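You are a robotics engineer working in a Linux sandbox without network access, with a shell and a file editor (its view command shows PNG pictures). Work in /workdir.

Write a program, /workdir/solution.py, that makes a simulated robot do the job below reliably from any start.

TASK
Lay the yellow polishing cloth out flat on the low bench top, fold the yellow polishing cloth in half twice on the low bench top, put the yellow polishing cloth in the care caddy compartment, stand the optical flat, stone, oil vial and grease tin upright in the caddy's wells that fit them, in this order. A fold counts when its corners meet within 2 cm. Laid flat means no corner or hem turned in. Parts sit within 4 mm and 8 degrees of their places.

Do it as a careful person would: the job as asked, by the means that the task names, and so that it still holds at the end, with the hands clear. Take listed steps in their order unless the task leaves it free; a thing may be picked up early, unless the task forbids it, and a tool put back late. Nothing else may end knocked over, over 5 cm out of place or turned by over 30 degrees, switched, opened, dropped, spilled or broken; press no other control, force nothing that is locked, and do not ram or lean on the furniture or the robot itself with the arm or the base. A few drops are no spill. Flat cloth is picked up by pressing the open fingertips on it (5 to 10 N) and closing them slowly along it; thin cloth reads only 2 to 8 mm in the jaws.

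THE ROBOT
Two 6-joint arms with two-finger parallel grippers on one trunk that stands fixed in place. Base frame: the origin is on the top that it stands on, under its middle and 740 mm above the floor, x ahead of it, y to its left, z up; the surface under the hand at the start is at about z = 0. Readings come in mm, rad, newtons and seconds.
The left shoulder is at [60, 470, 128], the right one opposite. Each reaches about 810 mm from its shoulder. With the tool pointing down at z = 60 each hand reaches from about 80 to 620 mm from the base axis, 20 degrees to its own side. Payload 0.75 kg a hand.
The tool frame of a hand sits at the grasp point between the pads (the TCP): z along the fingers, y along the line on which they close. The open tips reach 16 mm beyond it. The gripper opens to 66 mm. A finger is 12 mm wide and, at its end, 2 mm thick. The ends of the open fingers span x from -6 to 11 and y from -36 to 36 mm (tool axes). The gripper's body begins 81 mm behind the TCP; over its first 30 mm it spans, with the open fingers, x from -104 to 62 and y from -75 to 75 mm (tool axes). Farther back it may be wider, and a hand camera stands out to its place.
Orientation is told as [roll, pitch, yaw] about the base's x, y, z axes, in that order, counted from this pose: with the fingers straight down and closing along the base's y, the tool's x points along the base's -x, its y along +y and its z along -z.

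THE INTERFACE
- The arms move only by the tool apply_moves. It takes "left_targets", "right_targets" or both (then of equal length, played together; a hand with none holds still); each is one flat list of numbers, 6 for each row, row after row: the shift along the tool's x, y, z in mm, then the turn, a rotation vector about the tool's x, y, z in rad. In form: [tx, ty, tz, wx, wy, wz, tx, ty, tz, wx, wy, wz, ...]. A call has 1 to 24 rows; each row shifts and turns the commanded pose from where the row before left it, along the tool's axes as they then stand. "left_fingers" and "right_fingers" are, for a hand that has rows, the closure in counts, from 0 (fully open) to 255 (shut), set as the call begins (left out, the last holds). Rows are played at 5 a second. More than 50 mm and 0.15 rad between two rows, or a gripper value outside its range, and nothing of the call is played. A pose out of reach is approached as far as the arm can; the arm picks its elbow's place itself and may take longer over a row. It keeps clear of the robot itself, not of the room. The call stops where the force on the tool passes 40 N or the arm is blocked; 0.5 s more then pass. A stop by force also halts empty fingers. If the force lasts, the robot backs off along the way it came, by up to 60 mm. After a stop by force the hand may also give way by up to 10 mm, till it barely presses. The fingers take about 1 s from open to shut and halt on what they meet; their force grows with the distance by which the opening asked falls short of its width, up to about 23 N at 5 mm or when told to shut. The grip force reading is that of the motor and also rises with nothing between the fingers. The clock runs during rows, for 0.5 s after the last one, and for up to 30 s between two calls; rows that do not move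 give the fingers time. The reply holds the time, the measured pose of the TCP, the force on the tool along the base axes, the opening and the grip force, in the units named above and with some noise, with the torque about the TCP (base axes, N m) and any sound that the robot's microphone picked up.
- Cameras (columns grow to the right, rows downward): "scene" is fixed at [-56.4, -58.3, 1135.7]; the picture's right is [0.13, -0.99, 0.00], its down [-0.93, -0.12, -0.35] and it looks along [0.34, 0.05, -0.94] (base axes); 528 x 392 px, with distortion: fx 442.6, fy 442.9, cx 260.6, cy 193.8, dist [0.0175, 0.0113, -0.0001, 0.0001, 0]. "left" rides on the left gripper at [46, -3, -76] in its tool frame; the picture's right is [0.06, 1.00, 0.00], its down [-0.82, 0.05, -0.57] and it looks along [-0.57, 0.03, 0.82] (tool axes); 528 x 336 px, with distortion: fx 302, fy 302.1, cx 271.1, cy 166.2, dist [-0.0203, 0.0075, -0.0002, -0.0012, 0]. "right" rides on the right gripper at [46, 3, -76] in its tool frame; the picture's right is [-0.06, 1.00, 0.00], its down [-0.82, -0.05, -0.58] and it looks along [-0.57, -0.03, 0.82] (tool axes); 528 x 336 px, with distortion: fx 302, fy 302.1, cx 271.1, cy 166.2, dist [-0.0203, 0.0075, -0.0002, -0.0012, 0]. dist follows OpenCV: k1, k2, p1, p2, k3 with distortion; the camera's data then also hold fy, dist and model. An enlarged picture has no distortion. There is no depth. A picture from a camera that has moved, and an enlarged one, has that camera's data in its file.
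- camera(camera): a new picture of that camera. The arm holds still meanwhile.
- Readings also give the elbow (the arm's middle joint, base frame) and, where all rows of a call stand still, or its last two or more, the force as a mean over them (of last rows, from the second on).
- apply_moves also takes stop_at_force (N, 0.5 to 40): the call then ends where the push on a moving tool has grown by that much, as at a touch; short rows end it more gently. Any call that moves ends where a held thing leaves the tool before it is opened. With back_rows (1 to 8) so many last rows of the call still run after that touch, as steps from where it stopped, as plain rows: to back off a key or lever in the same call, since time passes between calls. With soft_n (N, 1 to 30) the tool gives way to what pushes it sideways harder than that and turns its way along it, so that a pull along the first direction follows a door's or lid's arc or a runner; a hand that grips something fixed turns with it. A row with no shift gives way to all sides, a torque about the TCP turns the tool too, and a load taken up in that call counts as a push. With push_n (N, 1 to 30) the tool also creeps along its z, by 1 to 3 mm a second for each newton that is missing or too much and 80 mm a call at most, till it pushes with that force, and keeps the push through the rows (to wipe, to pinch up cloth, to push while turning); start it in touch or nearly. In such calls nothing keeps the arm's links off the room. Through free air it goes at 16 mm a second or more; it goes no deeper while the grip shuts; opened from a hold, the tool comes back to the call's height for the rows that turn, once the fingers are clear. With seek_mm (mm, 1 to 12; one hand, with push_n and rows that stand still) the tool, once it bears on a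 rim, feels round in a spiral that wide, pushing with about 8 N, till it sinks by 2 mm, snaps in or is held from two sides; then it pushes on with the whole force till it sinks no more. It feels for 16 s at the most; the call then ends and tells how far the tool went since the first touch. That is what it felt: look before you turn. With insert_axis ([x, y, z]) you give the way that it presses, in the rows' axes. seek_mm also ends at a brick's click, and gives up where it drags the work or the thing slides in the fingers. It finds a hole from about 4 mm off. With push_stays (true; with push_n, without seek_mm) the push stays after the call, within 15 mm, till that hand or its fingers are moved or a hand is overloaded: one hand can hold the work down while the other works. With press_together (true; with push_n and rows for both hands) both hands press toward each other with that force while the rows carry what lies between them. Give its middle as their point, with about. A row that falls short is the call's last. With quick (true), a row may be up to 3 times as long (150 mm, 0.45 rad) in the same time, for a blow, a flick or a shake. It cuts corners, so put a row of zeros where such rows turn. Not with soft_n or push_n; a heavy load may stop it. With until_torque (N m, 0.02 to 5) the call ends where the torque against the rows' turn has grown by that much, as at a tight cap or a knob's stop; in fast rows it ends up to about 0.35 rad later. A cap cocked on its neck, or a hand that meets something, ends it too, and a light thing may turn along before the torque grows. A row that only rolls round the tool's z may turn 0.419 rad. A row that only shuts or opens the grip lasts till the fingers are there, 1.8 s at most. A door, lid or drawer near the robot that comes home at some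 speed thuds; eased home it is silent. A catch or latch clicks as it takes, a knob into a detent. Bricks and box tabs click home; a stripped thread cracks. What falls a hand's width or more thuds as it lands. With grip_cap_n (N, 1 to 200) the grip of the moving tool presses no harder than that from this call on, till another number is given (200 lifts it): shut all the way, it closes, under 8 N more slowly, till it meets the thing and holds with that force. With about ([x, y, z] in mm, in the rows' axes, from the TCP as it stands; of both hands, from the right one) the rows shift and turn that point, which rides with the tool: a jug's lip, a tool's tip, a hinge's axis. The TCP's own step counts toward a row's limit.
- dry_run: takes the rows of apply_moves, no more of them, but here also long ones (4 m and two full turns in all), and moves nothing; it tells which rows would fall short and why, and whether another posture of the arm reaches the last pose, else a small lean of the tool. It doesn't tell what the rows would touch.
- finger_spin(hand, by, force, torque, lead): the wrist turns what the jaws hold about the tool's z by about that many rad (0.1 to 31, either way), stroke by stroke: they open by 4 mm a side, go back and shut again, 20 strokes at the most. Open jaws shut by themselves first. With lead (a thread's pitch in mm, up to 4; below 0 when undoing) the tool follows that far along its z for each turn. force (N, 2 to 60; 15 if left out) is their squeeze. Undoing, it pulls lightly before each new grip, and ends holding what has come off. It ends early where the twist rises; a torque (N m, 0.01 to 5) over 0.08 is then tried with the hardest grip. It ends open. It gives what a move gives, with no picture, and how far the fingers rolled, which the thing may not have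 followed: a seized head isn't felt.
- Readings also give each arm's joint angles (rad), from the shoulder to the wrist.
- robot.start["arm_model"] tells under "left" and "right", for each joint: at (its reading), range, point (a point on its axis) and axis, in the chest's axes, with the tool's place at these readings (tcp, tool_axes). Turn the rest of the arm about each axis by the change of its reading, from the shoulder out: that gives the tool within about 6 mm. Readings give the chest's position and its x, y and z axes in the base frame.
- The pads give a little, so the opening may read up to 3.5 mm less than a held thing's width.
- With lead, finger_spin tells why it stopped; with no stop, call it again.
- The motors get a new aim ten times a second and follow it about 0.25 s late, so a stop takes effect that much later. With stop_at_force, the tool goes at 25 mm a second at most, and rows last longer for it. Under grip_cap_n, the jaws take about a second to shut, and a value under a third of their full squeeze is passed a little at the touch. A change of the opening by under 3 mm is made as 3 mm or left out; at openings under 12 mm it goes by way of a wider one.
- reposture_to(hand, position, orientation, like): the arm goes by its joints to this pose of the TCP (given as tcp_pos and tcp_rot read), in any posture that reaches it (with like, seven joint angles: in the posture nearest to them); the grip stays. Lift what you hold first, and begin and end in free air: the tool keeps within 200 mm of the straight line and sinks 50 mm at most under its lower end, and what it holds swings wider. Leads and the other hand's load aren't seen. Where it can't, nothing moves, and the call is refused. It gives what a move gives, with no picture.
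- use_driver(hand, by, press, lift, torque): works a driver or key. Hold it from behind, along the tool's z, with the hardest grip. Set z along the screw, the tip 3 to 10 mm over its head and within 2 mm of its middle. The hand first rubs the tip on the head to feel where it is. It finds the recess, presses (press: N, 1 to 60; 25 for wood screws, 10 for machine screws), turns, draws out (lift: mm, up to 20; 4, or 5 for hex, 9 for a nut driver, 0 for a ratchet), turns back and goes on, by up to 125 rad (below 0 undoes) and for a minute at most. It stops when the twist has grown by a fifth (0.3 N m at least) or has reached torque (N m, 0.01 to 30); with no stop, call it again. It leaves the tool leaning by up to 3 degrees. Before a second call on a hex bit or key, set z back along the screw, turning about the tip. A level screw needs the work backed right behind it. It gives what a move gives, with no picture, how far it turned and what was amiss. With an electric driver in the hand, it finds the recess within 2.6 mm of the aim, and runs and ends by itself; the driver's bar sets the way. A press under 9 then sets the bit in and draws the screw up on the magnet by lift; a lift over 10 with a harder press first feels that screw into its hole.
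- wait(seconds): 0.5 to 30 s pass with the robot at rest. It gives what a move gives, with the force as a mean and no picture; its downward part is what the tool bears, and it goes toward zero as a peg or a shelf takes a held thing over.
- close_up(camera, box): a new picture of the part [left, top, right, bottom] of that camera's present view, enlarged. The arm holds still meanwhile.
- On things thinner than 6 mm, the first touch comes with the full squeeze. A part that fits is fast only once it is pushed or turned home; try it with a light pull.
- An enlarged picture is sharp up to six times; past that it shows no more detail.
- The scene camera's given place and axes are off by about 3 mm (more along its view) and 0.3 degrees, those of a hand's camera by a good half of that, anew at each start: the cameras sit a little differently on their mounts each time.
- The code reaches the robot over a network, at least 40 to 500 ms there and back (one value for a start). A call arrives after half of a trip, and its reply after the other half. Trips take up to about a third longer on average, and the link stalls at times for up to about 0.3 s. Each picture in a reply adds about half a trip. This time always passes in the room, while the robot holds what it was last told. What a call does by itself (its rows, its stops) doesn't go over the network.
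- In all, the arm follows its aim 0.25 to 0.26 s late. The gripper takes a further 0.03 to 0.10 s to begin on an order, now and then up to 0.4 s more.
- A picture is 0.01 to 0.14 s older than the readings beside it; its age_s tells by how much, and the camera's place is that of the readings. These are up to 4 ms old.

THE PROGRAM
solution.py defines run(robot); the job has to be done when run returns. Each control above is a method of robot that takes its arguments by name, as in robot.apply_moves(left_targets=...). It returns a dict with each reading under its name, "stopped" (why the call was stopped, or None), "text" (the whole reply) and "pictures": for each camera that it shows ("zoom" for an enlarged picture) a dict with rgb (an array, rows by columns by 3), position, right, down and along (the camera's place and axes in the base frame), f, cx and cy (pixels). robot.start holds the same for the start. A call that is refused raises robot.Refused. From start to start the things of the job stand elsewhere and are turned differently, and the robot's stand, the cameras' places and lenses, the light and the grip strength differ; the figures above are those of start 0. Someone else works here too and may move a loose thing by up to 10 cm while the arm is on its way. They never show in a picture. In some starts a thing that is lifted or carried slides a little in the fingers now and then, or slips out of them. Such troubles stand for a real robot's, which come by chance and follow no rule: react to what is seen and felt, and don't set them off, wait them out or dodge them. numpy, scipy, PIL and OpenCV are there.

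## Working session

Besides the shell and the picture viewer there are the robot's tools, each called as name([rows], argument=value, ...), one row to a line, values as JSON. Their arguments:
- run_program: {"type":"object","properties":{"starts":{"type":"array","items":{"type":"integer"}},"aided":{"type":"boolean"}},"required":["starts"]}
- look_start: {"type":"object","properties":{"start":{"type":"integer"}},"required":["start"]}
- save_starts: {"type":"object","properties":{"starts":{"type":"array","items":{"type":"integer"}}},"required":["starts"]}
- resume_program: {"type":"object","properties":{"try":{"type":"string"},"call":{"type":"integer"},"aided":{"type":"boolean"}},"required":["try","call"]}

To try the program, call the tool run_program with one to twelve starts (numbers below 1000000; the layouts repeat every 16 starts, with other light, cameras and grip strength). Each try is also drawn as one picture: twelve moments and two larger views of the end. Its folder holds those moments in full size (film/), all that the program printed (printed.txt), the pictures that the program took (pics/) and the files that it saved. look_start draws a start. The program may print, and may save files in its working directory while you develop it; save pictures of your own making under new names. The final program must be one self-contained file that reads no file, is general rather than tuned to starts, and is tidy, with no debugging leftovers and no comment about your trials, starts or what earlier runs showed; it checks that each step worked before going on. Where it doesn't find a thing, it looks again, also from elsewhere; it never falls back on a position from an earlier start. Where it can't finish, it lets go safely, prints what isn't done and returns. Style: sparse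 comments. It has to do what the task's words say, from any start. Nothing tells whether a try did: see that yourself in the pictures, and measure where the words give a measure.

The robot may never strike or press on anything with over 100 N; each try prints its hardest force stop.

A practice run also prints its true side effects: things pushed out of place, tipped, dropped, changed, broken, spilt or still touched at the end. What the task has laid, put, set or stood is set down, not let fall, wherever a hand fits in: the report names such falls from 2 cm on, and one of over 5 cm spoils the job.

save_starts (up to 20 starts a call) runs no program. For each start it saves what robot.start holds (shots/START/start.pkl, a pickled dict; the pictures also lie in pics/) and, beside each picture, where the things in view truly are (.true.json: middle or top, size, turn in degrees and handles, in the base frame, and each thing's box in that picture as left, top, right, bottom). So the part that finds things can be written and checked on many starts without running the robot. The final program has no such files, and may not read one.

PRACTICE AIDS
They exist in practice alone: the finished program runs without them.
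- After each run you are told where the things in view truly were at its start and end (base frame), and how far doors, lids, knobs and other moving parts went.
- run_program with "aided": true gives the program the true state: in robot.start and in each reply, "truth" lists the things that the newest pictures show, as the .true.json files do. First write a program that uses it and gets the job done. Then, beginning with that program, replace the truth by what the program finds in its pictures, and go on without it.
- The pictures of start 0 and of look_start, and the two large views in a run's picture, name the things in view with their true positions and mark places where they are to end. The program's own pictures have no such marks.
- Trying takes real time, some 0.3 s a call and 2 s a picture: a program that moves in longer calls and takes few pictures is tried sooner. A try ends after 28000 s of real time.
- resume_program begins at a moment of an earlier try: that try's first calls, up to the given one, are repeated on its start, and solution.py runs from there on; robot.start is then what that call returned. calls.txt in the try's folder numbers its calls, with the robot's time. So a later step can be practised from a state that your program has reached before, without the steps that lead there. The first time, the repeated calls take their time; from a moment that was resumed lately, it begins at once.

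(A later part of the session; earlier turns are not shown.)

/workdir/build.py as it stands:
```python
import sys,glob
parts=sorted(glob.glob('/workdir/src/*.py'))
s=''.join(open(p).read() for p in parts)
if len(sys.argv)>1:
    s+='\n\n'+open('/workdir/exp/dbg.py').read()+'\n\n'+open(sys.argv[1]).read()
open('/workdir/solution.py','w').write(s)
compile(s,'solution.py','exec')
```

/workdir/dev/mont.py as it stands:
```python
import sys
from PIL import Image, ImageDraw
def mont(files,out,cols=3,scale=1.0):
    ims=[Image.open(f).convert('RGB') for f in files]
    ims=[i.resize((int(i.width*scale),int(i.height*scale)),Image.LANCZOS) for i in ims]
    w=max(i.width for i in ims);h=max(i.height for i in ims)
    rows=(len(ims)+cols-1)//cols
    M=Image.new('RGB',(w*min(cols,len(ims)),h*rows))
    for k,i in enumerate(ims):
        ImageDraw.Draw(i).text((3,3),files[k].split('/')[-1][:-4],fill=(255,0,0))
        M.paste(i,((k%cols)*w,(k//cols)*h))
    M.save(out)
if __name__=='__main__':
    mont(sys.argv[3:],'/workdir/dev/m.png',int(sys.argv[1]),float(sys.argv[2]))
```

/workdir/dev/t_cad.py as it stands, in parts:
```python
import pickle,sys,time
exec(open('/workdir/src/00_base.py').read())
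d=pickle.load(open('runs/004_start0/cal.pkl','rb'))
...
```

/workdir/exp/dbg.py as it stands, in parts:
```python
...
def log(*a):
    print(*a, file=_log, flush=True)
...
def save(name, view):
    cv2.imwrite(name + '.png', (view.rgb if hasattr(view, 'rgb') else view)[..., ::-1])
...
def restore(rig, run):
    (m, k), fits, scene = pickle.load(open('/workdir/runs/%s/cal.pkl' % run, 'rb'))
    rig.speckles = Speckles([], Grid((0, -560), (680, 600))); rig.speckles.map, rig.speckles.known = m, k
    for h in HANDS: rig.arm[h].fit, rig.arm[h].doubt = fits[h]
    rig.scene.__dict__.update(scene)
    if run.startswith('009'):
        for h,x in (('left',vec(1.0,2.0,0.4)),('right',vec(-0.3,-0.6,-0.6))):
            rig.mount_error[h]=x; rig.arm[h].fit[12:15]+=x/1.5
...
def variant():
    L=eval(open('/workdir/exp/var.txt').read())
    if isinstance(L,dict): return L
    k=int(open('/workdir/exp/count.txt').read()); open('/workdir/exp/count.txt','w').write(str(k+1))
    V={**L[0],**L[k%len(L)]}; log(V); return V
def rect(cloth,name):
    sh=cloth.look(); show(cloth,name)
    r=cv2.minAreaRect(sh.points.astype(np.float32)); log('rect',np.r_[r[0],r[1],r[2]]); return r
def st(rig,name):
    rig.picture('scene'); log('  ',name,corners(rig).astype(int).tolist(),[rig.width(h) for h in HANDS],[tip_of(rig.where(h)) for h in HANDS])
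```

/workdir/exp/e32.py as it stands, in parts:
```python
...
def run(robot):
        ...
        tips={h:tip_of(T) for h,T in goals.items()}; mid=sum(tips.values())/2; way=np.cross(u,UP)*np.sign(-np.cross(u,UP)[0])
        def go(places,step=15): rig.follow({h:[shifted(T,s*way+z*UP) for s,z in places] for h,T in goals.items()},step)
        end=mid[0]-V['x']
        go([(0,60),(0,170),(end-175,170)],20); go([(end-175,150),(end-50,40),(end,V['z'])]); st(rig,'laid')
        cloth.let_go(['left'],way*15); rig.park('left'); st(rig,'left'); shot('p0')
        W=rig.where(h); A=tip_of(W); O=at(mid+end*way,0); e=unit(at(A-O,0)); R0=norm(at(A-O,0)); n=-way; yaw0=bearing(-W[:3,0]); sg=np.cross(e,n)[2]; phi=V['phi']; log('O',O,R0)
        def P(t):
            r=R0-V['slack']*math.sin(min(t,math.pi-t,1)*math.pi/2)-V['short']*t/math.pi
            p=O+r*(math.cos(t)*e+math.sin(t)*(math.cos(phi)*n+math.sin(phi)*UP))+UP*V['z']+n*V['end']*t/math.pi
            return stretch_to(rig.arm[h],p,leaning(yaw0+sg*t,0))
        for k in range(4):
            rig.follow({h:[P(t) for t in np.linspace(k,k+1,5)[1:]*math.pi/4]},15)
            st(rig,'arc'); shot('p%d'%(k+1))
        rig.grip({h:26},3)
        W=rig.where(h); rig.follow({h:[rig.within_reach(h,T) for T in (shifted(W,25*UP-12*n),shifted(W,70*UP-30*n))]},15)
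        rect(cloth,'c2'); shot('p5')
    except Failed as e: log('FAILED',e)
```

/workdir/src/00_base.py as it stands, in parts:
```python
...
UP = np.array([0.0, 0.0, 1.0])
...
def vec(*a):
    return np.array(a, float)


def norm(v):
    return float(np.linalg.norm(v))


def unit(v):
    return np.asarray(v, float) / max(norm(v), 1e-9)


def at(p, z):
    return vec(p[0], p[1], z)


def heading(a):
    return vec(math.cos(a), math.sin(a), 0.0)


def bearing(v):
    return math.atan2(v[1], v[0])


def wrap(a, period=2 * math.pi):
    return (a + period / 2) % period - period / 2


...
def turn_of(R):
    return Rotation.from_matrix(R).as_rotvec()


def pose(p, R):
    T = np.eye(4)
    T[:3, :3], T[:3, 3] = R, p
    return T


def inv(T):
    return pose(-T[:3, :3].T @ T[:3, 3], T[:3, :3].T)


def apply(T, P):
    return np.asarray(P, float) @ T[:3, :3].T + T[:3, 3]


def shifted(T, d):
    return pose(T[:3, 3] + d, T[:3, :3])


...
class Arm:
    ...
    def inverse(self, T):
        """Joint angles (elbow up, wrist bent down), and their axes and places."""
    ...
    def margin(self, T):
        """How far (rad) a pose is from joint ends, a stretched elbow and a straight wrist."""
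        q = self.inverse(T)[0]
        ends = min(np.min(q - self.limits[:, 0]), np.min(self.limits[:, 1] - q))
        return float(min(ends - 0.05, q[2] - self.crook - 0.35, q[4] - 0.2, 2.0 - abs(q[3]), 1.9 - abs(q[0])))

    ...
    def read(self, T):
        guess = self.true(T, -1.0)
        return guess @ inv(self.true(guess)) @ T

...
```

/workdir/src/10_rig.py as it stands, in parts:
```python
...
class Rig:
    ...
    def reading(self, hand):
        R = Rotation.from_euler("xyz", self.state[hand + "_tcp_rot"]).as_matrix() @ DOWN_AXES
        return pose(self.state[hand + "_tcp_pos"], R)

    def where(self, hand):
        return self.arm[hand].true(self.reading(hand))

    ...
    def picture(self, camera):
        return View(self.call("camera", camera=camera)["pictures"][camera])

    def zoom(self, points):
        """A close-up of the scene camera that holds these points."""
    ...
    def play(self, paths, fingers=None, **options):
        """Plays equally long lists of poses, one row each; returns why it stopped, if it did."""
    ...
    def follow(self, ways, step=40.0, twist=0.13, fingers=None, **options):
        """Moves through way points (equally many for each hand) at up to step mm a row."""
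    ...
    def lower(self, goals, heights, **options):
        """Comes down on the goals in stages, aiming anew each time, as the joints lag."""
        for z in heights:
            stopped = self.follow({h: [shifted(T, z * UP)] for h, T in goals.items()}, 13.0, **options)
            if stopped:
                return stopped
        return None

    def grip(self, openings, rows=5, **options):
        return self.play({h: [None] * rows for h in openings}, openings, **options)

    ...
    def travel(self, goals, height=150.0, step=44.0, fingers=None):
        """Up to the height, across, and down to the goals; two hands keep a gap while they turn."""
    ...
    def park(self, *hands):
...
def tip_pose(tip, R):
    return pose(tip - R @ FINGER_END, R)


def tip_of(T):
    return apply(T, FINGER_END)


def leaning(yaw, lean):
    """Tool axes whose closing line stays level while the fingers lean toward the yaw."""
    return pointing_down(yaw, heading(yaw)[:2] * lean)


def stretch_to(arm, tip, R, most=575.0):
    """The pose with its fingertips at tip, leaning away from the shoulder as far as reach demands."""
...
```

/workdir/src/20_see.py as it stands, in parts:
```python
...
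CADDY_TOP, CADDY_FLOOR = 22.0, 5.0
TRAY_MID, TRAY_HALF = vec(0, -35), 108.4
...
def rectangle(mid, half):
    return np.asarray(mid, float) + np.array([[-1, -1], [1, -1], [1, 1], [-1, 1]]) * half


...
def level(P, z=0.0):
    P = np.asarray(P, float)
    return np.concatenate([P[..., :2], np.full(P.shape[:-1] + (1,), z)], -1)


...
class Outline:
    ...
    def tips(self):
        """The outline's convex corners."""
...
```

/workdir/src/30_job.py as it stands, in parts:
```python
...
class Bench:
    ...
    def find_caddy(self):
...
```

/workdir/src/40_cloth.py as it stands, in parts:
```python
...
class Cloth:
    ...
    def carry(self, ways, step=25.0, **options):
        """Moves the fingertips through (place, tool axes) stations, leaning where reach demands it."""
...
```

View /workdir/dev/m.png

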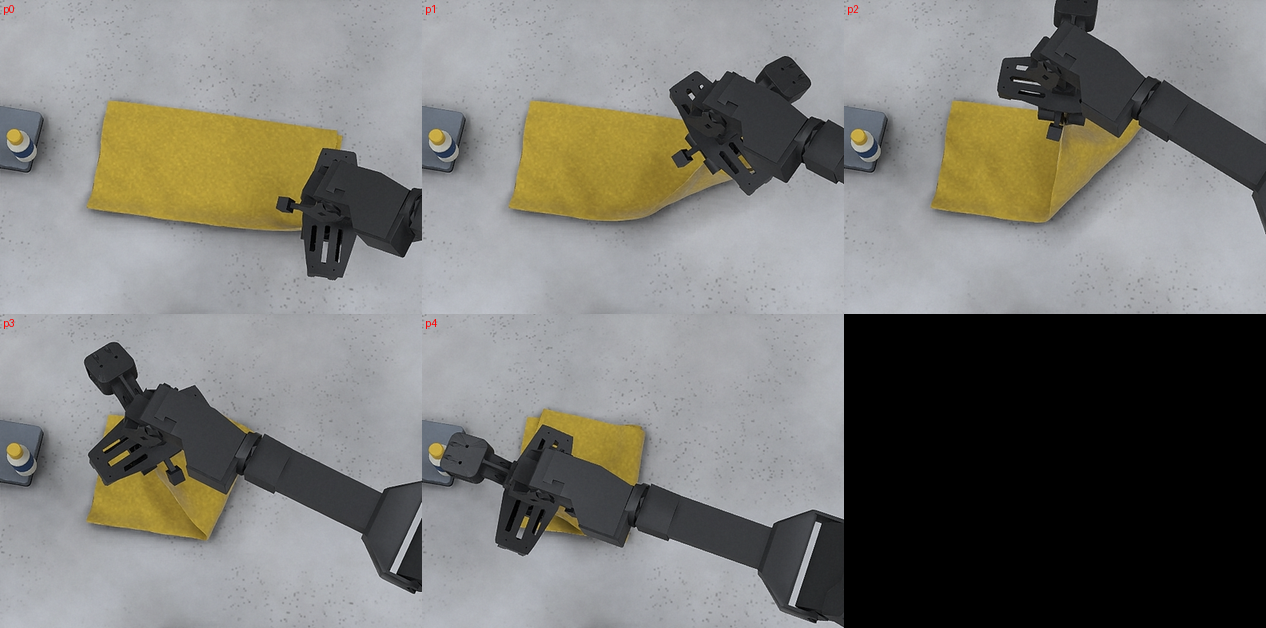

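```bash
cd /workdir && tail -12 runs/042_start0/calls.txt | cut -c1-200; cat > exp/e33.py <<'E'
def run(robot):
    rig=Rig(robot); restore(rig,'009_start0'); h='right'
    log(rig.state['right_joint angles'],rig.state['right_elbow'],rig.reading(h)[:3,3],rig.arm[h].inverse(rig.reading(h))[0].round(2).tolist(),rig.arm[h].limits.round(2).tolist())
    for d in ((-20,0,0),(0,0,-15),(0,0,30),(0,20,0),(0,-20,0),(-40,-60,0)):
        D=rig.reading(h)[:3,:3].T@vec(*d)
        log(d,robot.dry_run(right_targets=[*D.tolist(),0,0,0])['text'][:300])
E
python3 build.py exp/e33.py
```

```text
212 467.5 s camera
213 467.7 s close_up
214 470.1 s apply_moves
215 470.3 s camera
216 470.6 s close_up
217 472.7 s apply_moves
218 472.9 s camera
219 473.2 s close_up
220 474.9 s apply_moves
221 475.8 s apply_moves
222 476.9 s apply_moves
223 479.6 s apply_moves
```

resume_program(try="042_start0", call=217, aided=true)

```text
start 0: the program ran to its end; ended at 474 s after 7 calls; force stops 0; side effects: ck cloth is still touched; picture: runs/043_start0/film.png
truly, at the start (base frame, mm): yellow polishing cloth middle [420.0, 336.0, 20.0], its own corners [[476.0, 338.0, 1.0], [420.0, 444.0, 16.0], [404.0, 343.0, 84.0], [357.0, 239.0, 1.0]], 24% lying open; low bench top top [230.0, -200.0, 0.0], turned 90.0 degrees; care caddy compartment top [417.0, -125.0, 5.0], turned 161.0 degrees; wooden care caddy middle [405.0, -158.0, 11.0], turned 161.0 degrees; round optical flat middle [302.0, 496.0, 34.0], turned -50.0 degrees; red deburring stone middle [232.0, 338.0, 35.0], turned 44.0 degrees; small oil vial middle [245.0, 252.0, 54.0], turned 174.0 degrees; small grease tin middle [267.0, 402.0, 36.0], turned 88.0 degrees; grey care kit board middle [266.0, 375.0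, 9.0], turned 88.0 degrees
truly, at the end (base frame, mm): yellow polishing cloth middle [260.0, 83.0, 6.0], its own corners [[346.0, 145.0, 5.0], [326.0, 162.0, 1.0], [332.0, 164.0, 3.0], [340.0, 146.0, 5.0]], 26% lying open; care caddy compartment top [417.0, -425.0, 5.0], turned 161.0 degrees; wooden care caddy middle [405.0, -458.0, 11.0], turned 161.0 degrees; round optical flat middle [302.0, 496.0, 34.0], turned -50.0 degrees; red deburring stone middle [232.0, 338.0, 35.0], turned 44.0 degrees; small oil vial middle [245.0, 252.0, 54.0], turned 174.0 degrees; small grease tin middle [267.0, 402.0, 36.0], turned 88.0 degrees; grey care kit board middle [266.0, 375.0, 9.0], turned 88.0 degrees
```

```bash
cd /workdir/runs && cat 043_start0/log.txt
```

```text
[1.337, 0.906, 0.0, 0.771, -0.047, 1.222, -0.052] [122.9, -204.0, 266.0] [211.7 130.2  40.3] [1.34, 0.91, 0.77, -0.05, 1.22, -0.05] [[-3.05, 3.05], [-1.82, 1.22], [0.03, 3.11], [-3.05, 3.05], [-1.83, 2.2], [-3.05, 3.05]]
(-20, 0, 0) right hand would fall short: row 1 (row 1: the arm would meet the robot's body; short by 20.0 mm and 0.0 rad; no clear posture reaches the last pose from here; it does with the tool turned by [0.209, 0.14, 0.052] rad about the base axes)
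(0, 0, -15) every row is in reach
(0, 0, 30) every row is in reach
(0, 20, 0) right hand would fall short: row 1 (row 1: the arm would meet the robot's body; short by 19.0 mm and 0.0 rad; no clear posture reaches the last pose from here; it does with the tool turned by [0.419, 0.297, 0.122] rad about the base axes)
(0, -20, 0) every row is in reach
(-40, -60, 0) right hand would fall short: row 1 (row 1: the arm would meet the robot's body; short by 72.0 mm and 0.0 rad; no clear posture reaches the last pose from here; it does with the tool turned by [-0.157, 0.209, 0.035] rad about the base axes)
```

```bash
cd /workdir && cat > exp/e33.py <<'E'
import re
def run(robot):
    rig=Rig(robot); restore(rig,'009_start0'); h='right'
    def rows(Ts):
        last=rig.reading(h); out=[]
        for T in Ts:
            D=inv(last)@T; out+=[*D[:3,3].tolist(),*turn_of(D[:3,:3]).tolist()]; last=T
        return out
    rig.follow({h:[tip_pose(vec(330,0,100),leaning(1.2,0))]})
    for z in (10,150,330):
      for yaw in (-1.57,0,1.57,3.14):
        line=[]
        for y in (-300,-200,-100,0,60,100,140,200):
            Ts=[tip_pose(vec(330,0,100),leaning((yaw+1.2)/2,0))]+[stretch_to(rig.arm[h],vec(x,y,z),leaning(yaw,0)) for x in np.arange(280,55,-10)]
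            t=robot.dry_run(right_targets=rows(Ts))['text']
            m=re.search(r'row (\d+): ([^;]*)',t)
            line.append('%d%s'%(280-10*(int(m.group(1))-3),'' if 'body' in m.group(2) else '?') if m else '-')
        log(z,yaw,line)
E
python3 build.py exp/e33.py
```

```text
(no output)
```

resume_program(try="042_start0", call=217, aided=true)

```text
start 0: the program ran to its end; ended at 493 s after 98 calls; force stops 0; side effects: ck cloth is still touched; picture: runs/044_start0/film.png
truly, at the start (base frame, mm): yellow polishing cloth middle [420.0, 336.0, 20.0], its own corners [[476.0, 338.0, 1.0], [420.0, 444.0, 16.0], [404.0, 343.0, 84.0], [357.0, 239.0, 1.0]], 24% lying open; low bench top top [230.0, -200.0, 0.0], turned 90.0 degrees; care caddy compartment top [417.0, -125.0, 5.0], turned 161.0 degrees; wooden care caddy middle [405.0, -158.0, 11.0], turned 161.0 degrees; round optical flat middle [302.0, 496.0, 34.0], turned -50.0 degrees; red deburring stone middle [232.0, 338.0, 35.0], turned 44.0 degrees; small oil vial middle [245.0, 252.0, 54.0], turned 174.0 degrees; small grease tin middle [267.0, 402.0, 36.0], turned 88.0 degrees; grey care kit board middle [266.0, 375.0, 9.0], turned 88.0 degrees
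truly, at the end (base frame, mm): yellow polishing cloth middle [289.0, 42.0, 18.0], its own corners [[390.0, 72.0, 3.0], [319.0, 158.0, 1.0], [323.0, 161.0, 3.0], [365.0, 76.0, 2.0]], 30% lying open; low bench top top [230.0, -200.0, 0.0], turned 90.0 degrees; care caddy compartment top [417.0, -425.0, 5.0], turned 161.0 degrees; wooden care caddy middle [405.0, -458.0, 11.0], turned 161.0 degrees; round optical flat middle [302.0, 496.0, 34.0], turned -50.0 degrees; red deburring stone middle [232.0, 338.0, 35.0], turned 44.0 degrees; small oil vial middle [245.0, 252.0, 54.0], turned 174.0 degrees; small grease tin middle [267.0, 402.0, 36.0], turned 88.0 degrees; grey care kit board middle [266.0, 375.0, 9.0], turned 88.0 degrees
```

```bash
cd /workdir/runs && cat 044_start0/log.txt
```

```text
10 -1.57 ['100', '130', '150', '170', '190', '200', '210', '220']
10 0 ['100', '120', '150', '170', '190', '200', '210', '220']
10 1.57 ['100', '130', '150', '180', '190', '200', '210', '220']
10 3.14 ['110', '130', '150', '180', '190', '200', '210', '220']
150 -1.57 ['100', '130', '150', '180', '190', '200', '210', '220']
150 0 ['100', '130', '150', '170', '190', '200', '210', '220']
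150 1.57 ['110', '130', '150', '180', '190', '200', '210', '220']
150 3.14 ['110', '130', '160', '180', '190', '200', '210', '230']
330 -1.57 ['110', '130', '160', '180', '190', '200', '210', '230']
330 0 ['110', '130', '150', '180', '190', '200', '210', '220']
330 1.57 ['110', '130', '160', '180', '200', '210', '220', '230']
330 3.14 ['110', '140', '160', '180', '200', '210', '220', '230']
```

View /workdir/runs/042_start0/film.png

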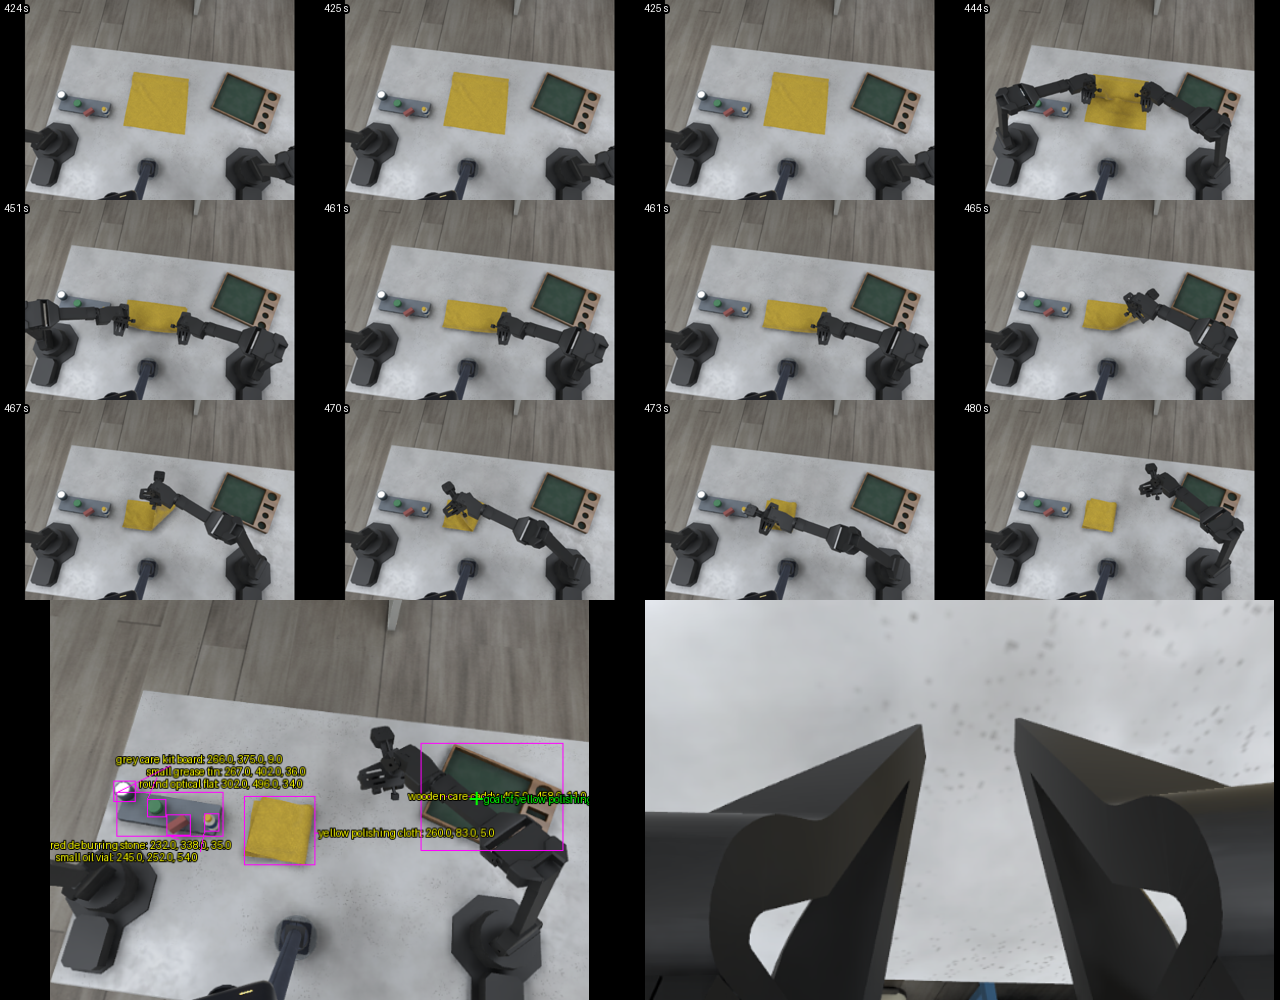

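```bash
cd /workdir
python3 - <<'E'
p='/workdir/src/00_base.py'; s=open(p).read()
s=s.replace("""        return float(min(ends - 0.05, q[2] - self.crook - 0.35, q[4] - 0.2, 2.0 - abs(q[3]), 1.9 - abs(q[0])))""",
"""        inward = -np.sign(self.shoulder[1]) * self.side * q[0]
        return float(min(ends - 0.05, q[2] - self.crook - 0.35, q[4] - 0.2, 2.0 - abs(q[3]), 1.9 + inward, 3 * (1.28 - inward)))""")
s=s.replace("How far (rad) a pose is from joint ends, a stretched elbow and a straight wrist.","How far (rad) a pose is from joint ends, a stretched elbow, a straight wrist and the trunk.")
open(p,'w').write(s)
p='/workdir/exp/e32.py'; s=open(p).read()
s=s.replace("""        def go(places,step=15): rig.follow({h:[shifted(T,s*way+z*UP) for s,z in places]""","""        dy=vec(0,V['y']-mid[1],0); mid=mid+dy
        def go(places,step=15): rig.follow({h:[shifted(T,s*way+z*UP+dy*(z!=60)) for s,z in places]""")
s=s.replace("for k in range(4):","for k in (0,):").replace("np.linspace(k,k+1,5)[1:]*math.pi/4","np.linspace(0,1,17)[1:]*math.pi")
s=s.replace("""        rect(cloth,'c2'); shot('p5')
""","""        rect(cloth,'c2'); shot('p5')
        rig.travel({h:pose(O+vec(40,-90,40),leaning(1.9,0.5))},fingers={h:66}); rig.picture(h); save('p6',rig.picture(h).rgb[::-1,::-1]); rig.park()
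""")
open(p,'w').write(s)
E
echo "[dict(b1=9,x=228,y=-40,flip=0,phi=0.6,slack=10,short=0,z=13,end=0)]" > exp/var.txt; echo 0 > exp/count.txt; python3 build.py exp/e32.py
```

```text
(no output)
```

resume_program(try="013_start0", call=188, aided=true)

```text
start 0: the program ran to its end; ended at 473 s after 24 calls; force stops 0; side effects: ck cloth is still touched; picture: runs/045_start0/film.png
truly, at the start (base frame, mm): yellow polishing cloth middle [420.0, 336.0, 20.0], its own corners [[476.0, 338.0, 1.0], [420.0, 444.0, 16.0], [404.0, 343.0, 84.0], [357.0, 239.0, 1.0]], 24% lying open; low bench top top [230.0, -200.0, 0.0], turned 90.0 degrees; care caddy compartment top [417.0, -125.0, 5.0], turned 161.0 degrees; wooden care caddy middle [405.0, -158.0, 11.0], turned 161.0 degrees; round optical flat middle [302.0, 496.0, 34.0], turned -50.0 degrees; red deburring stone middle [232.0, 338.0, 35.0], turned 44.0 degrees; small oil vial middle [245.0, 252.0, 54.0], turned 174.0 degrees; small grease tin middle [267.0, 402.0, 36.0], turned 88.0 degrees; grey care kit board middle [266.0, 375.0, 9.0], turned 88.0 degrees
truly, at the end (base frame, mm): yellow polishing cloth middle [285.0, 54.0, 5.0], its own corners [[366.0, 124.0, 8.0], [346.0, 137.0, 1.0], [350.0, 140.0, 3.0], [360.0, 123.0, 7.0]], 27% lying open; care caddy compartment top [417.0, -425.0, 5.0], turned 161.0 degrees; wooden care caddy middle [405.0, -458.0, 11.0], turned 161.0 degrees; round optical flat middle [302.0, 496.0, 34.0], turned -50.0 degrees; red deburring stone middle [232.0, 338.0, 35.0], turned 44.0 degrees; small oil vial middle [245.0, 252.0, 54.0], turned 174.0 degrees; small grease tin middle [267.0, 402.0, 36.0], turned 88.0 degrees; grey care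 kit board middle [266.0, 375.0, 9.0], turned 88.0 degrees
```

```bash
cd /workdir/runs && for r in 045; do grep -v '^c1' ${r}_start0/log.txt | cut -c1-220; done; tail -1 045_start0/calls.txt; python3 ../dev/mont.py 2 1 045_start0/p{0,1,5,6}.png
```

```text
{'b1': 9, 'x': 228, 'y': -40, 'flip': 0, 'phi': 0.6, 'slack': 10, 'short': 0, 'z': 13, 'end': 0}
   shut [[213, -161, 1], [216, 158, 1], [492, 158, 1], [488, -152, 1]] [3.2, 2.8] [array([355.5, 136. ,  -0.4]), array([ 352.4, -140.6,    1.2])]
   laid [[368, -199, 2], [369, 119, 1], [374, 121, 3], [374, -192, 2]] [2.8, 2.8] [array([231.5, 102.7,   8.4]), array([ 232.9, -182.6,    9.9])]
   left [[368, -199, 2], [369, 118, 1], [374, 120, 2], [374, -192, 2]] [35.8, 2.8] [array([200.5, 717.8, 230.6]), array([ 231.6, -182.1,   10.3])]
O [228.  -38.8   0. ] 143.3351156945196
   arc [[366, 124, 8], [346, 137, 1], [349, 140, 3], [360, 124, 7]] [35.8, 2.8] [array([200.4, 717.9, 232.6]), array([224. , 104.6,  20. ])]
FAILED the right hand cannot reach [202. 105.  82.]
212 472.8 s apply_movesTraceback (most recent call last):
  File "/workdir/runs/../dev/mont.py", line 14, in <module>
    mont(sys.argv[3:],'/workdir/dev/m.png',int(sys.argv[1]),float(sys.argv[2]))
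    ~~~~^^^^^^^^^^^^^^^^^^^^^^^^^^^^^^^^^^^^^^^^^^^^^^^^^^^^^^^^^^^^^^^^^^^^^^^
  File "/workdir/runs/../dev/mont.py", line 4, in mont
    ims=[Image.open(f).convert('RGB') for f in files]
         ~~~~~~~~~~^^^
    fp = builtins.open(filename, "rb")
FileNotFoundError: [Errno 2] No such file or directory: '045_start0/p5.png'
```

View /workdir/dev/m.png

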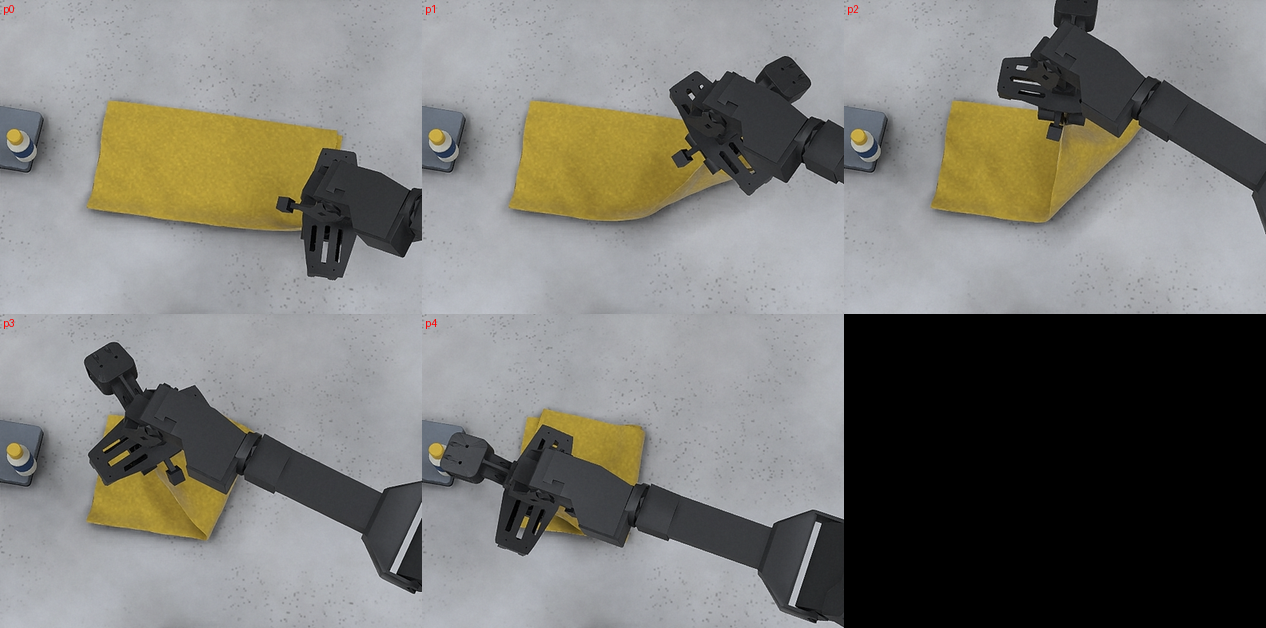

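```bash
cd /workdir && sed -n '200,212p' runs/045_start0/calls.txt | tr '\n' ';'; cat > exp/e34.py <<'E'
def run(robot):
    rig=Rig(robot); restore(rig,'009_start0')
    bench=Bench(rig); cloth=Cloth(bench,170)
    V=variant(); h='right'
    shot=lambda n:save(n,rig.zoom(level(vec(290,0)+rectangle((0,0),150))))
    try:
        W=rig.where(h); A=tip_of(W); O=vec(231,-39.5,0); e=unit(at(A-O,0)); R0=norm(at(A-O,0)); n=np.cross(UP,e); yaw0=bearing(-W[:3,0])
        def P(t):
            s=t/math.pi; phi=V['phi'][0]+(V['phi'][1]-V['phi'][0])*s**V['pow']
            r=R0-V['slack']*math.sin(min(t,math.pi-t,1)*math.pi/2)-V['short']*s
            p=O+r*(math.cos(t)*e+math.sin(t)*(math.cos(phi)*n+math.sin(phi)*UP))+UP*V['z']+n*V['end']*s**2
            return stretch_to(rig.arm[h],p,leaning(yaw0+t,0))
        for ts in ((0,.75,13),(.75,.9,4),(.9,1,3)):
            rig.follow({h:[P(t) for t in np.linspace(*ts)[1:]*math.pi]},15); st(rig,'arc')
        rig.grip({h:26},3)
        W=rig.where(h); cloth.carry({h:[(tip_of(W)+60*UP,W[:3,:3])]},15)
        rect(cloth,'c2'); shot('p5')
    except Failed as e: log('FAILED',e)
E
echo "[dict(phi=(0.5,1.15),pow=2,slack=10,short=0,z=13,end=0),dict(phi=(0.8,0.9),end=-5)]" > exp/var.txt; echo 0 > exp/count.txt; python3 build.py exp/e34.py
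```

```text
200 451.3 s apply_moves;201 451.5 s camera;202 453.3 s apply_moves;203 455.5 s apply_moves;204 461.1 s apply_moves;205 462.1 s apply_moves;206 462.4 s camera;207 462.6 s close_up;208 468.2 s apply_moves;209 470.5 s apply_moves;210 470.7 s camera;211 471.0 s close_up;212 472.8 s apply_moves;
```

resume_program(try="045_start0", call=207, aided=true)

```text
start 0: the program ran to its end; ended at 486 s after 15 calls; force stops 0; side effects: none; picture: runs/046_start0/film.png
truly, at the start (base frame, mm): yellow polishing cloth middle [420.0, 336.0, 20.0], its own corners [[476.0, 338.0, 1.0], [420.0, 444.0, 16.0], [404.0, 343.0, 84.0], [357.0, 239.0, 1.0]], 24% lying open; low bench top top [230.0, -200.0, 0.0], turned 90.0 degrees; care caddy compartment top [417.0, -125.0, 5.0], turned 161.0 degrees; wooden care caddy middle [405.0, -158.0, 11.0], turned 161.0 degrees; round optical flat middle [302.0, 496.0, 34.0], turned -50.0 degrees; red deburring stone middle [232.0, 338.0, 35.0], turned 44.0 degrees; small oil vial middle [245.0, 252.0, 54.0], turned 174.0 degrees; small grease tin middle [267.0, 402.0, 36.0], turned 88.0 degrees; grey care kit board middle [266.0, 375.0, 9.0], turned 88.0 degrees
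truly, at the end (base frame, mm): yellow polishing cloth middle [293.0, 48.0, 5.0], its own corners [[374.0, 113.0, 8.0], [362.0, 126.0, 1.0], [367.0, 128.0, 2.0], [365.0, 114.0, 7.0]], 26% lying open; low bench top top [230.0, -200.0, 0.0], turned 90.0 degrees; care caddy compartment top [417.0, -425.0, 5.0], turned 161.0 degrees; wooden care caddy middle [405.0, -458.0, 11.0], turned 161.0 degrees; round optical flat middle [302.0, 496.0, 34.0], turned -50.0 degrees; red deburring stone middle [232.0, 338.0, 35.0], turned 44.0 degrees; small oil vial middle [245.0, 252.0, 54.0], turned 174.0 degrees; small grease tin middle [267.0, 402.0, 36.0], turned 88.0 degrees; grey care kit board middle [266.0, 375.0, 9.0], turned 88.0 degrees
```

resume_program(try="045_start0", call=207, aided=true)

```text
start 0: the program ran to its end; ended at 487 s after 16 calls; force stops 0; side effects: none; picture: runs/047_start0/film.png
truly, at the start (base frame, mm): yellow polishing cloth middle [420.0, 336.0, 20.0], its own corners [[476.0, 338.0, 1.0], [420.0, 444.0, 16.0], [404.0, 343.0, 84.0], [357.0, 239.0, 1.0]], 24% lying open; low bench top top [230.0, -200.0, 0.0], turned 90.0 degrees; care caddy compartment top [417.0, -125.0, 5.0], turned 161.0 degrees; wooden care caddy middle [405.0, -158.0, 11.0], turned 161.0 degrees; round optical flat middle [302.0, 496.0, 34.0], turned -50.0 degrees; red deburring stone middle [232.0, 338.0, 35.0], turned 44.0 degrees; small oil vial middle [245.0, 252.0, 54.0], turned 174.0 degrees; small grease tin middle [267.0, 402.0, 36.0], turned 88.0 degrees; grey care kit board middle [266.0, 375.0, 9.0], turned 88.0 degrees
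truly, at the end (base frame, mm): yellow polishing cloth middle [283.0, 53.0, 5.0], its own corners [[368.0, 117.0, 1.0], [348.0, 138.0, 1.0], [353.0, 140.0, 2.0], [289.0, 30.0, 3.0]], 27% lying open; low bench top top [230.0, -200.0, 0.0], turned 90.0 degrees; care caddy compartment top [417.0, -425.0, 5.0], turned 161.0 degrees; wooden care caddy middle [405.0, -458.0, 11.0], turned 161.0 degrees; round optical flat middle [302.0, 496.0, 34.0], turned -50.0 degrees; red deburring stone middle [232.0, 338.0, 35.0], turned 44.0 degrees; small oil vial middle [245.0, 252.0, 54.0], turned 174.0 degrees; small grease tin middle [267.0, 402.0, 36.0], turned 88.0 degrees; grey care kit board middle [266.0, 375.0, 9.0], turned 88.0 degrees
```

```bash
cd /workdir/runs && for r in 046 047; do grep -v '^c1' ${r}_start0/log.txt | cut -c1-220; tail -1 ${r}_start0/calls.txt; done; python3 ../dev/mont.py 2 1 04{6,7}_start0/p5.png
```

```text
{'phi': (0.5, 1.15), 'pow': 2, 'slack': 10, 'short': 0, 'z': 13, 'end': 0}
   arc [[390, 54, 1], [369, 118, 1], [374, 120, 2], [383, 57, 2]] [35.8, 2.8] [array([200.4, 717.7, 232.1]), array([288.6,  53.4,  89.7])]
   arc [[384, 93, 5], [368, 120, 1], [374, 122, 3], [377, 95, 5]] [35.8, 2.8] [array([200.5, 717.8, 232.5]), array([254.6,  92.9,  50.1])]
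   arc [[374, 113, 8], [362, 126, 1], [367, 128, 3], [365, 114, 8]] [35.8, 2.8] [array([200.6, 717.8, 232.8]), array([231.5, 101.3,  13.5])]
c2 [[374, 113, 8], [362, 126, 1], [367, 128, 2], [365, 114, 7]] sides [19.   5.5 15.   9.1] 0.26 top 23.0
c2 area 24732 t 485.0 call 14
rect [293.6  44.5 162.  160.8  89.4]
222 485.7 s close_up
{'phi': (0.8, 0.9), 'pow': 2, 'slack': 10, 'short': 0, 'z': 13, 'end': -5}
   arc [[391, 59, 1], [369, 118, 1], [375, 120, 2], [304, 1, 3]] [35.8, 2.8] [array([200.4, 717.8, 232.3]), array([288.9,  54.8,  93. ])]
   arc [[390, 89, 1], [368, 120, 1], [373, 121, 2], [302, 13, 3]] [35.8, 2.8] [array([200.6, 717.8, 232.7]), array([253.3,  88.6,  40.5])]
   arc [[368, 117, 1], [348, 138, 1], [353, 140, 2], [288, 30, 3]] [35.8, 2.8] [array([200.6, 717.8, 233. ]), array([226.8, 104.9,  15.2])]
c2 [[368, 117, 1], [348, 138, 1], [353, 140, 2], [289, 30, 3]] sides [ 29.    5.5 127.3 117.5] 0.27 top 22.0
c2 area 25474 t 485.8 call 15
rect [284.5  53.3 166.9 161.9   2.1]
223 486.6 s close_up
```

View /workdir/dev/m.png

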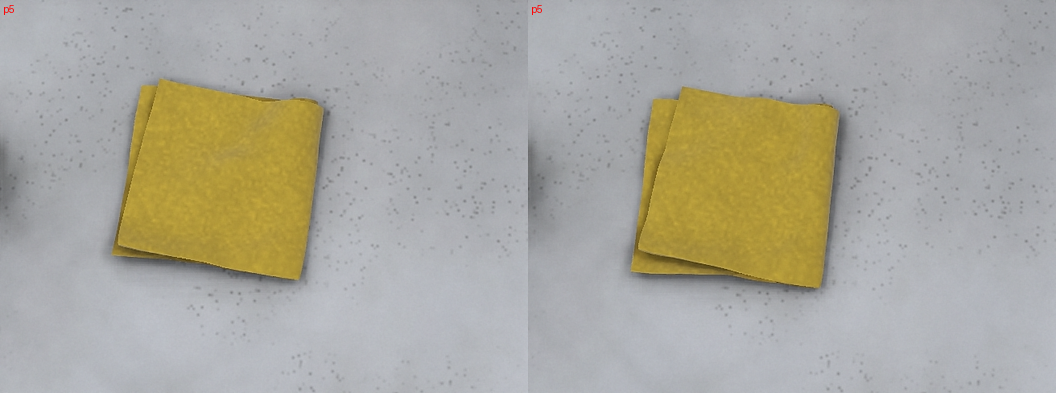

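```bash
cd /workdir
python3 - <<'E'
p='/workdir/exp/e34.py'; s=open(p).read()
a=s.index("        def P(t):"); b=s.index("        rig.grip({h:26},3)")
s=s[:a]+"""        O=O-e*V['shift']; R0+=V['shift']
        def P(a,k,slack):
            a,k=math.radians(a),math.radians(k)
            p=O+(R0-slack)*(math.cos(k)*(math.cos(a)*e+math.sin(a)*n)+math.sin(k)*UP)+UP*V['z']
            return stretch_to(rig.arm[h],p,leaning(yaw0+a,0))
        for part in V['arc']:
            rig.follow({h:[P(*t) for t in part]},15); st(rig,'arc')
"""+s[b:]
open(p,'w').write(s)
E
cat > exp/var.txt <<'E'
[dict(shift=7,z=12,arc=[[(10,7,2),(25,13,5),(45,18,8),(67,20,8),(90,22,8),(105,24,7),(120,26,5),(135,27,3),(150,27,1)],[(165,25,0),(174,19,0)],[(179,10,0),(180,0,0)]]),
dict(arc=[[(10,6,2),(25,10,5),(45,13,8),(67,15,8),(90,18,8),(105,22,7),(120,27,5),(135,31,3),(150,32,1)],[(165,30,0),(176,24,0)],[(181,14,0),(181,0,0)]])]
E
echo 0 > exp/count.txt; python3 build.py exp/e34.py
```

```text
(no output)
```

resume_program(try="045_start0", call=207, aided=true)

```text
start 0: the program ran to its end; ended at 488 s after 16 calls; force stops 0; side effects: none; picture: runs/048_start0/film.png
truly, at the start (base frame, mm): yellow polishing cloth middle [420.0, 336.0, 20.0], its own corners [[476.0, 338.0, 1.0], [420.0, 444.0, 16.0], [404.0, 343.0, 84.0], [357.0, 239.0, 1.0]], 24% lying open; low bench top top [230.0, -200.0, 0.0], turned 90.0 degrees; care caddy compartment top [417.0, -125.0, 5.0], turned 161.0 degrees; wooden care caddy middle [405.0, -158.0, 11.0], turned 161.0 degrees; round optical flat middle [302.0, 496.0, 34.0], turned -50.0 degrees; red deburring stone middle [232.0, 338.0, 35.0], turned 44.0 degrees; small oil vial middle [245.0, 252.0, 54.0], turned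 174.0 degrees; small grease tin middle [267.0, 402.0, 36.0], turned 88.0 degrees; grey care kit board middle [266.0, 375.0, 9.0], turned 88.0 degrees
truly, at the end (base frame, mm): yellow polishing cloth middle [287.0, 63.0, 5.0], its own corners [[371.0, 132.0, 4.0], [349.0, 142.0, 1.0], [351.0, 147.0, 2.0], [365.0, 130.0, 3.0]], 27% lying open; low bench top top [230.0, -200.0, 0.0], turned 90.0 degrees; care caddy compartment top [417.0, -425.0, 5.0], turned 161.0 degrees; wooden care caddy middle [405.0, -458.0, 11.0], turned 161.0 degrees; round optical flat middle [302.0, 496.0, 34.0], turned -50.0 degrees; red deburring stone middle [232.0, 338.0, 35.0], turned 44.0 degrees; small oil vial middle [245.0, 252.0, 54.0], turned 174.0 degrees; small grease tin middle [267.0, 402.0, 36.0], turned 88.0 degrees; grey care kit board middle [266.0, 375.0, 9.0], turned 88.0 degrees
```

resume_program(try="045_start0", call=207, aided=true)

```text
start 0: the program ran to its end; ended at 488 s after 16 calls; force stops 0; side effects: none; picture: runs/049_start0/film.png
truly, at the start (base frame, mm): yellow polishing cloth middle [420.0, 336.0, 20.0], its own corners [[476.0, 338.0, 1.0], [420.0, 444.0, 16.0], [404.0, 343.0, 84.0], [357.0, 239.0, 1.0]], 24% lying open; low bench top top [230.0, -200.0, 0.0], turned 90.0 degrees; care caddy compartment top [417.0, -125.0, 5.0], turned 161.0 degrees; wooden care caddy middle [405.0, -158.0, 11.0], turned 161.0 degrees; round optical flat middle [302.0, 496.0, 34.0], turned -50.0 degrees; red deburring stone middle [232.0, 338.0, 35.0], turned 44.0 degrees; small oil vial middle [245.0, 252.0, 54.0], turned 174.0 degrees; small grease tin middle [267.0, 402.0, 36.0], turned 88.0 degrees; grey care kit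 board middle [266.0, 375.0, 9.0], turned 88.0 degrees
truly, at the end (base frame, mm): yellow polishing cloth middle [283.0, 62.0, 5.0], its own corners [[340.0, 156.0, 1.0], [359.0, 127.0, 1.0], [362.0, 131.0, 4.0], [333.0, 155.0, 1.0]], 28% lying open; low bench top top [230.0, -200.0, 0.0], turned 90.0 degrees; care caddy compartment top [417.0, -425.0, 5.0], turned 161.0 degrees; wooden care caddy middle [405.0, -458.0, 11.0], turned 161.0 degrees; round optical flat middle [302.0, 496.0, 34.0], turned -50.0 degrees; red deburring stone middle [232.0, 338.0, 35.0], turned 44.0 degrees; small oil vial middle [245.0, 252.0, 54.0], turned 174.0 degrees; small grease tin middle [267.0, 402.0, 36.0], turned 88.0 degrees; grey care kit board middle [266.0, 375.0, 9.0], turned 88.0 degrees
```

```bash
cd /workdir/runs && for r in 048 049; do grep -v '^c1\|^{' ${r}_start0/log.txt | cut -c1-220; tail -1 ${r}_start0/calls.txt; done; python3 ../dev/mont.py 2 1 04{8,9}_start0/p5.png
```

```text
   arc [[406, 81, 1], [369, 119, 1], [374, 121, 2], [399, 82, 1]] [35.8, 2.8] [array([200.4, 717.8, 232.5]), array([294.6,  82.9,  78.8])]
   arc [[365, 133, 2], [343, 142, 1], [343, 147, 2], [358, 131, 2]] [35.8, 2.8] [array([200.6, 717.8, 232.8]), array([246.2, 107.5,  69.9])]
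   arc [[371, 132, 3], [349, 142, 1], [350, 147, 2], [365, 130, 3]] [35.8, 3.2] [array([200.6, 717.8, 233.2]), array([229.8, 116.7,   9.3])]
c2 [[371, 132, 4], [349, 142, 1], [351, 147, 2], [365, 130, 3]] sides [24.4  5.5 22.   6.4] 0.27 top 20.0
c2 area 25264 t 487.3 call 15
rect [288.8  59.2 167.1 162.8   2.1]
223 488.1 s close_up
   arc [[403, 77, 1], [369, 118, 1], [374, 120, 2], [396, 79, 1]] [35.8, 2.8] [array([200.5, 717.8, 232.5]), array([290.5,  75.1,  79.9])]
   arc [[341, 152, 2], [362, 126, 1], [364, 130, 4], [334, 151, 3]] [35.8, 2.8] [array([200.6, 717.8, 232.9]), array([241.5, 103.7,  87.5])]
   arc [[339, 156, 1], [359, 128, 1], [362, 131, 4], [333, 155, 1]] [35.8, 2.8] [array([200.6, 717.8, 233.2]), array([228.5, 117.3,  13.1])]
c2 [[340, 156, 1], [359, 127, 1], [362, 131, 4], [333, 155, 1]] sides [34.7  5.8 37.8  7.1] 0.28 top 17.0
c2 area 26729 t 487.4 call 15
rect [282.5  59.7 173.6 169.7   7. ]
223 488.1 s close_up
```

View /workdir/dev/m.png

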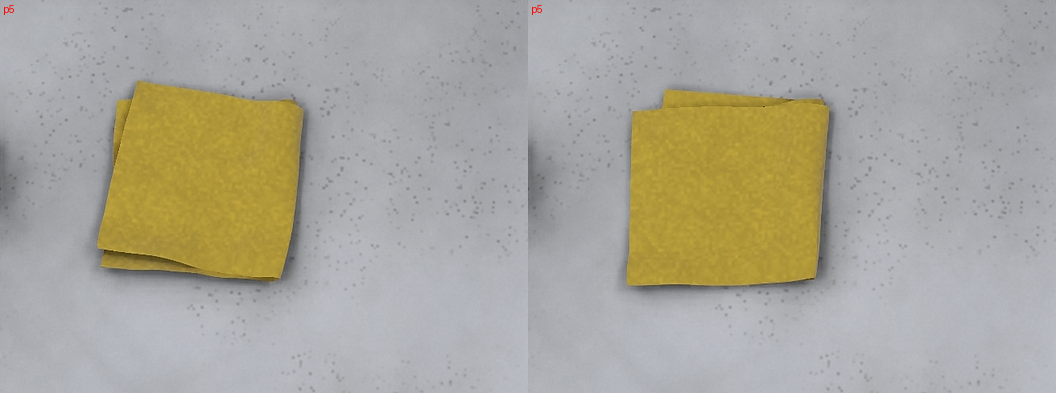

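```bash
cd /workdir
cat > exp/var.txt <<'E'
[dict(shift=6,z=12,arc=[[(10,6,2),(25,10,5),(45,13,8),(67,15,8),(90,18,8),(105,22,7),(120,27,5),(135,31,3),(150,32,1)],[(163,31,0)],[(170,22,0),(176,12,0),(180,0,0)]])]
E
echo 0 > exp/count.txt; python3 build.py exp/e34.py; cat > exp/e35.py <<'E'
def run(robot):
    rig=Rig(robot); restore(rig,'009_start0')
    bench=Bench(rig); cloth=Cloth(bench,170)
    V=variant(); h='right'
    try:
        C=bench.find_caddy(); rect(cloth,'c1'); sh=cloth.outline
        t=min(sh.tips(),key=lambda t:t['at'].sum()); O=at(t['at'],0); d=unit(at(sh.mid,0)-O); log(O,d,t['angle'])
        T=tip_pose(O+d*V['inset'],leaning(bearing(d),0))
        rig.travel({h: shifted(T, 50 * UP)}, 100, fingers={h: V['open']})
        rig.lower({h:T},(26,14,6)); rig.play({h:[None]*5},push_n=V['push'])
        save('p0',rig.picture(h).rgb[::-1,::-1])
        rig.grip({h:0},5,push_n=V['push']); st(rig,'shut'); save('p1',rig.picture(h).rgb[::-1,::-1])
        mid=apply(C,level(TRAY_MID,CADDY_FLOOR))
        way=min((C[:3,:3]@heading(a) for a in np.radians((45,135,225,315))),key=lambda w:w@heading(V['pref']))*-1
        way=max((C[:3,:3]@heading(a) for a in np.radians((45,135,225,315))),key=lambda w:w@heading(V['pref']))
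        y0=bearing(d); y1=y0+wrap(bearing(-way)-y0); log('way',way,y0,y1)
        P=lambda p,y:tip_pose(p,leaning(y,0))
        A=tip_of(T); H=V['H']
        rig.follow({h:[P(A+40*UP,y0),P(A+d*60+130*UP,y0),P(A+d*110+H*UP,y0)]},18); st(rig,'up')
        rig.travel({'left':pose(A+d*110+vec(0,230,150),leaning(-math.pi/2,1.0))}); save('p2',rig.picture('left').rgb[::-1,::-1]); rig.park('left')
        S=mid-way*V['start']; E=mid+way*(115-V['inset'])
        B=A+d*110
        rig.follow({h:[P(at(B+(S-B)*k,H),y0+(y1-y0)*k) for k in (0.25,0.5,0.75,1)]},20); st(rig,'over')
        rig.follow({h:[P(at(S,215),y1),P(at(S+(E-S)*0.25,170),y1),P(at(S+(E-S)*0.8,50),y1),P(at(E,14),y1)]},14); st(rig,'laid')
        rig.grip({h:40},3); rig.follow({h:[P(at(E,90),y1)]},15)
        rect(cloth,'c2'); save('p3',cloth.view)
    except Failed as e: log('FAILED',e)
E
```

```text
(no output)
```

resume_program(try="045_start0", call=207, aided=true)

```text
start 0: the program ran to its end; ended at 487 s after 16 calls; force stops 0; side effects: none; picture: runs/050_start0/film.png
truly, at the start (base frame, mm): yellow polishing cloth middle [420.0, 336.0, 20.0], its own corners [[476.0, 338.0, 1.0], [420.0, 444.0, 16.0], [404.0, 343.0, 84.0], [357.0, 239.0, 1.0]], 24% lying open; low bench top top [230.0, -200.0, 0.0], turned 90.0 degrees; care caddy compartment top [417.0, -125.0, 5.0], turned 161.0 degrees; wooden care caddy middle [405.0, -158.0, 11.0], turned 161.0 degrees; round optical flat middle [302.0, 496.0, 34.0], turned -50.0 degrees; red deburring stone middle [232.0, 338.0, 35.0], turned 44.0 degrees; small oil vial middle [245.0, 252.0, 54.0], turned 174.0 degrees; small grease tin middle [267.0, 402.0, 36.0], turned 88.0 degrees; grey care kit board middle [266.0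, 375.0, 9.0], turned 88.0 degrees
truly, at the end (base frame, mm): yellow polishing cloth middle [292.0, 59.0, 6.0], its own corners [[368.0, 140.0, 1.0], [365.0, 123.0, 1.0], [367.0, 128.0, 2.0], [360.0, 140.0, 1.0]], 26% lying open; low bench top top [230.0, -200.0, 0.0], turned 90.0 degrees; care caddy compartment top [417.0, -425.0, 5.0], turned 161.0 degrees; wooden care caddy middle [405.0, -458.0, 11.0], turned 161.0 degrees; round optical flat middle [302.0, 496.0, 34.0], turned -50.0 degrees; red deburring stone middle [232.0, 338.0, 35.0], turned 44.0 degrees; small oil vial middle [245.0, 252.0, 54.0], turned 174.0 degrees; small grease tin middle [267.0, 402.0, 36.0], turned 88.0 degrees; grey care kit board middle [266.0, 375.0, 9.0], turned 88.0 degrees
```

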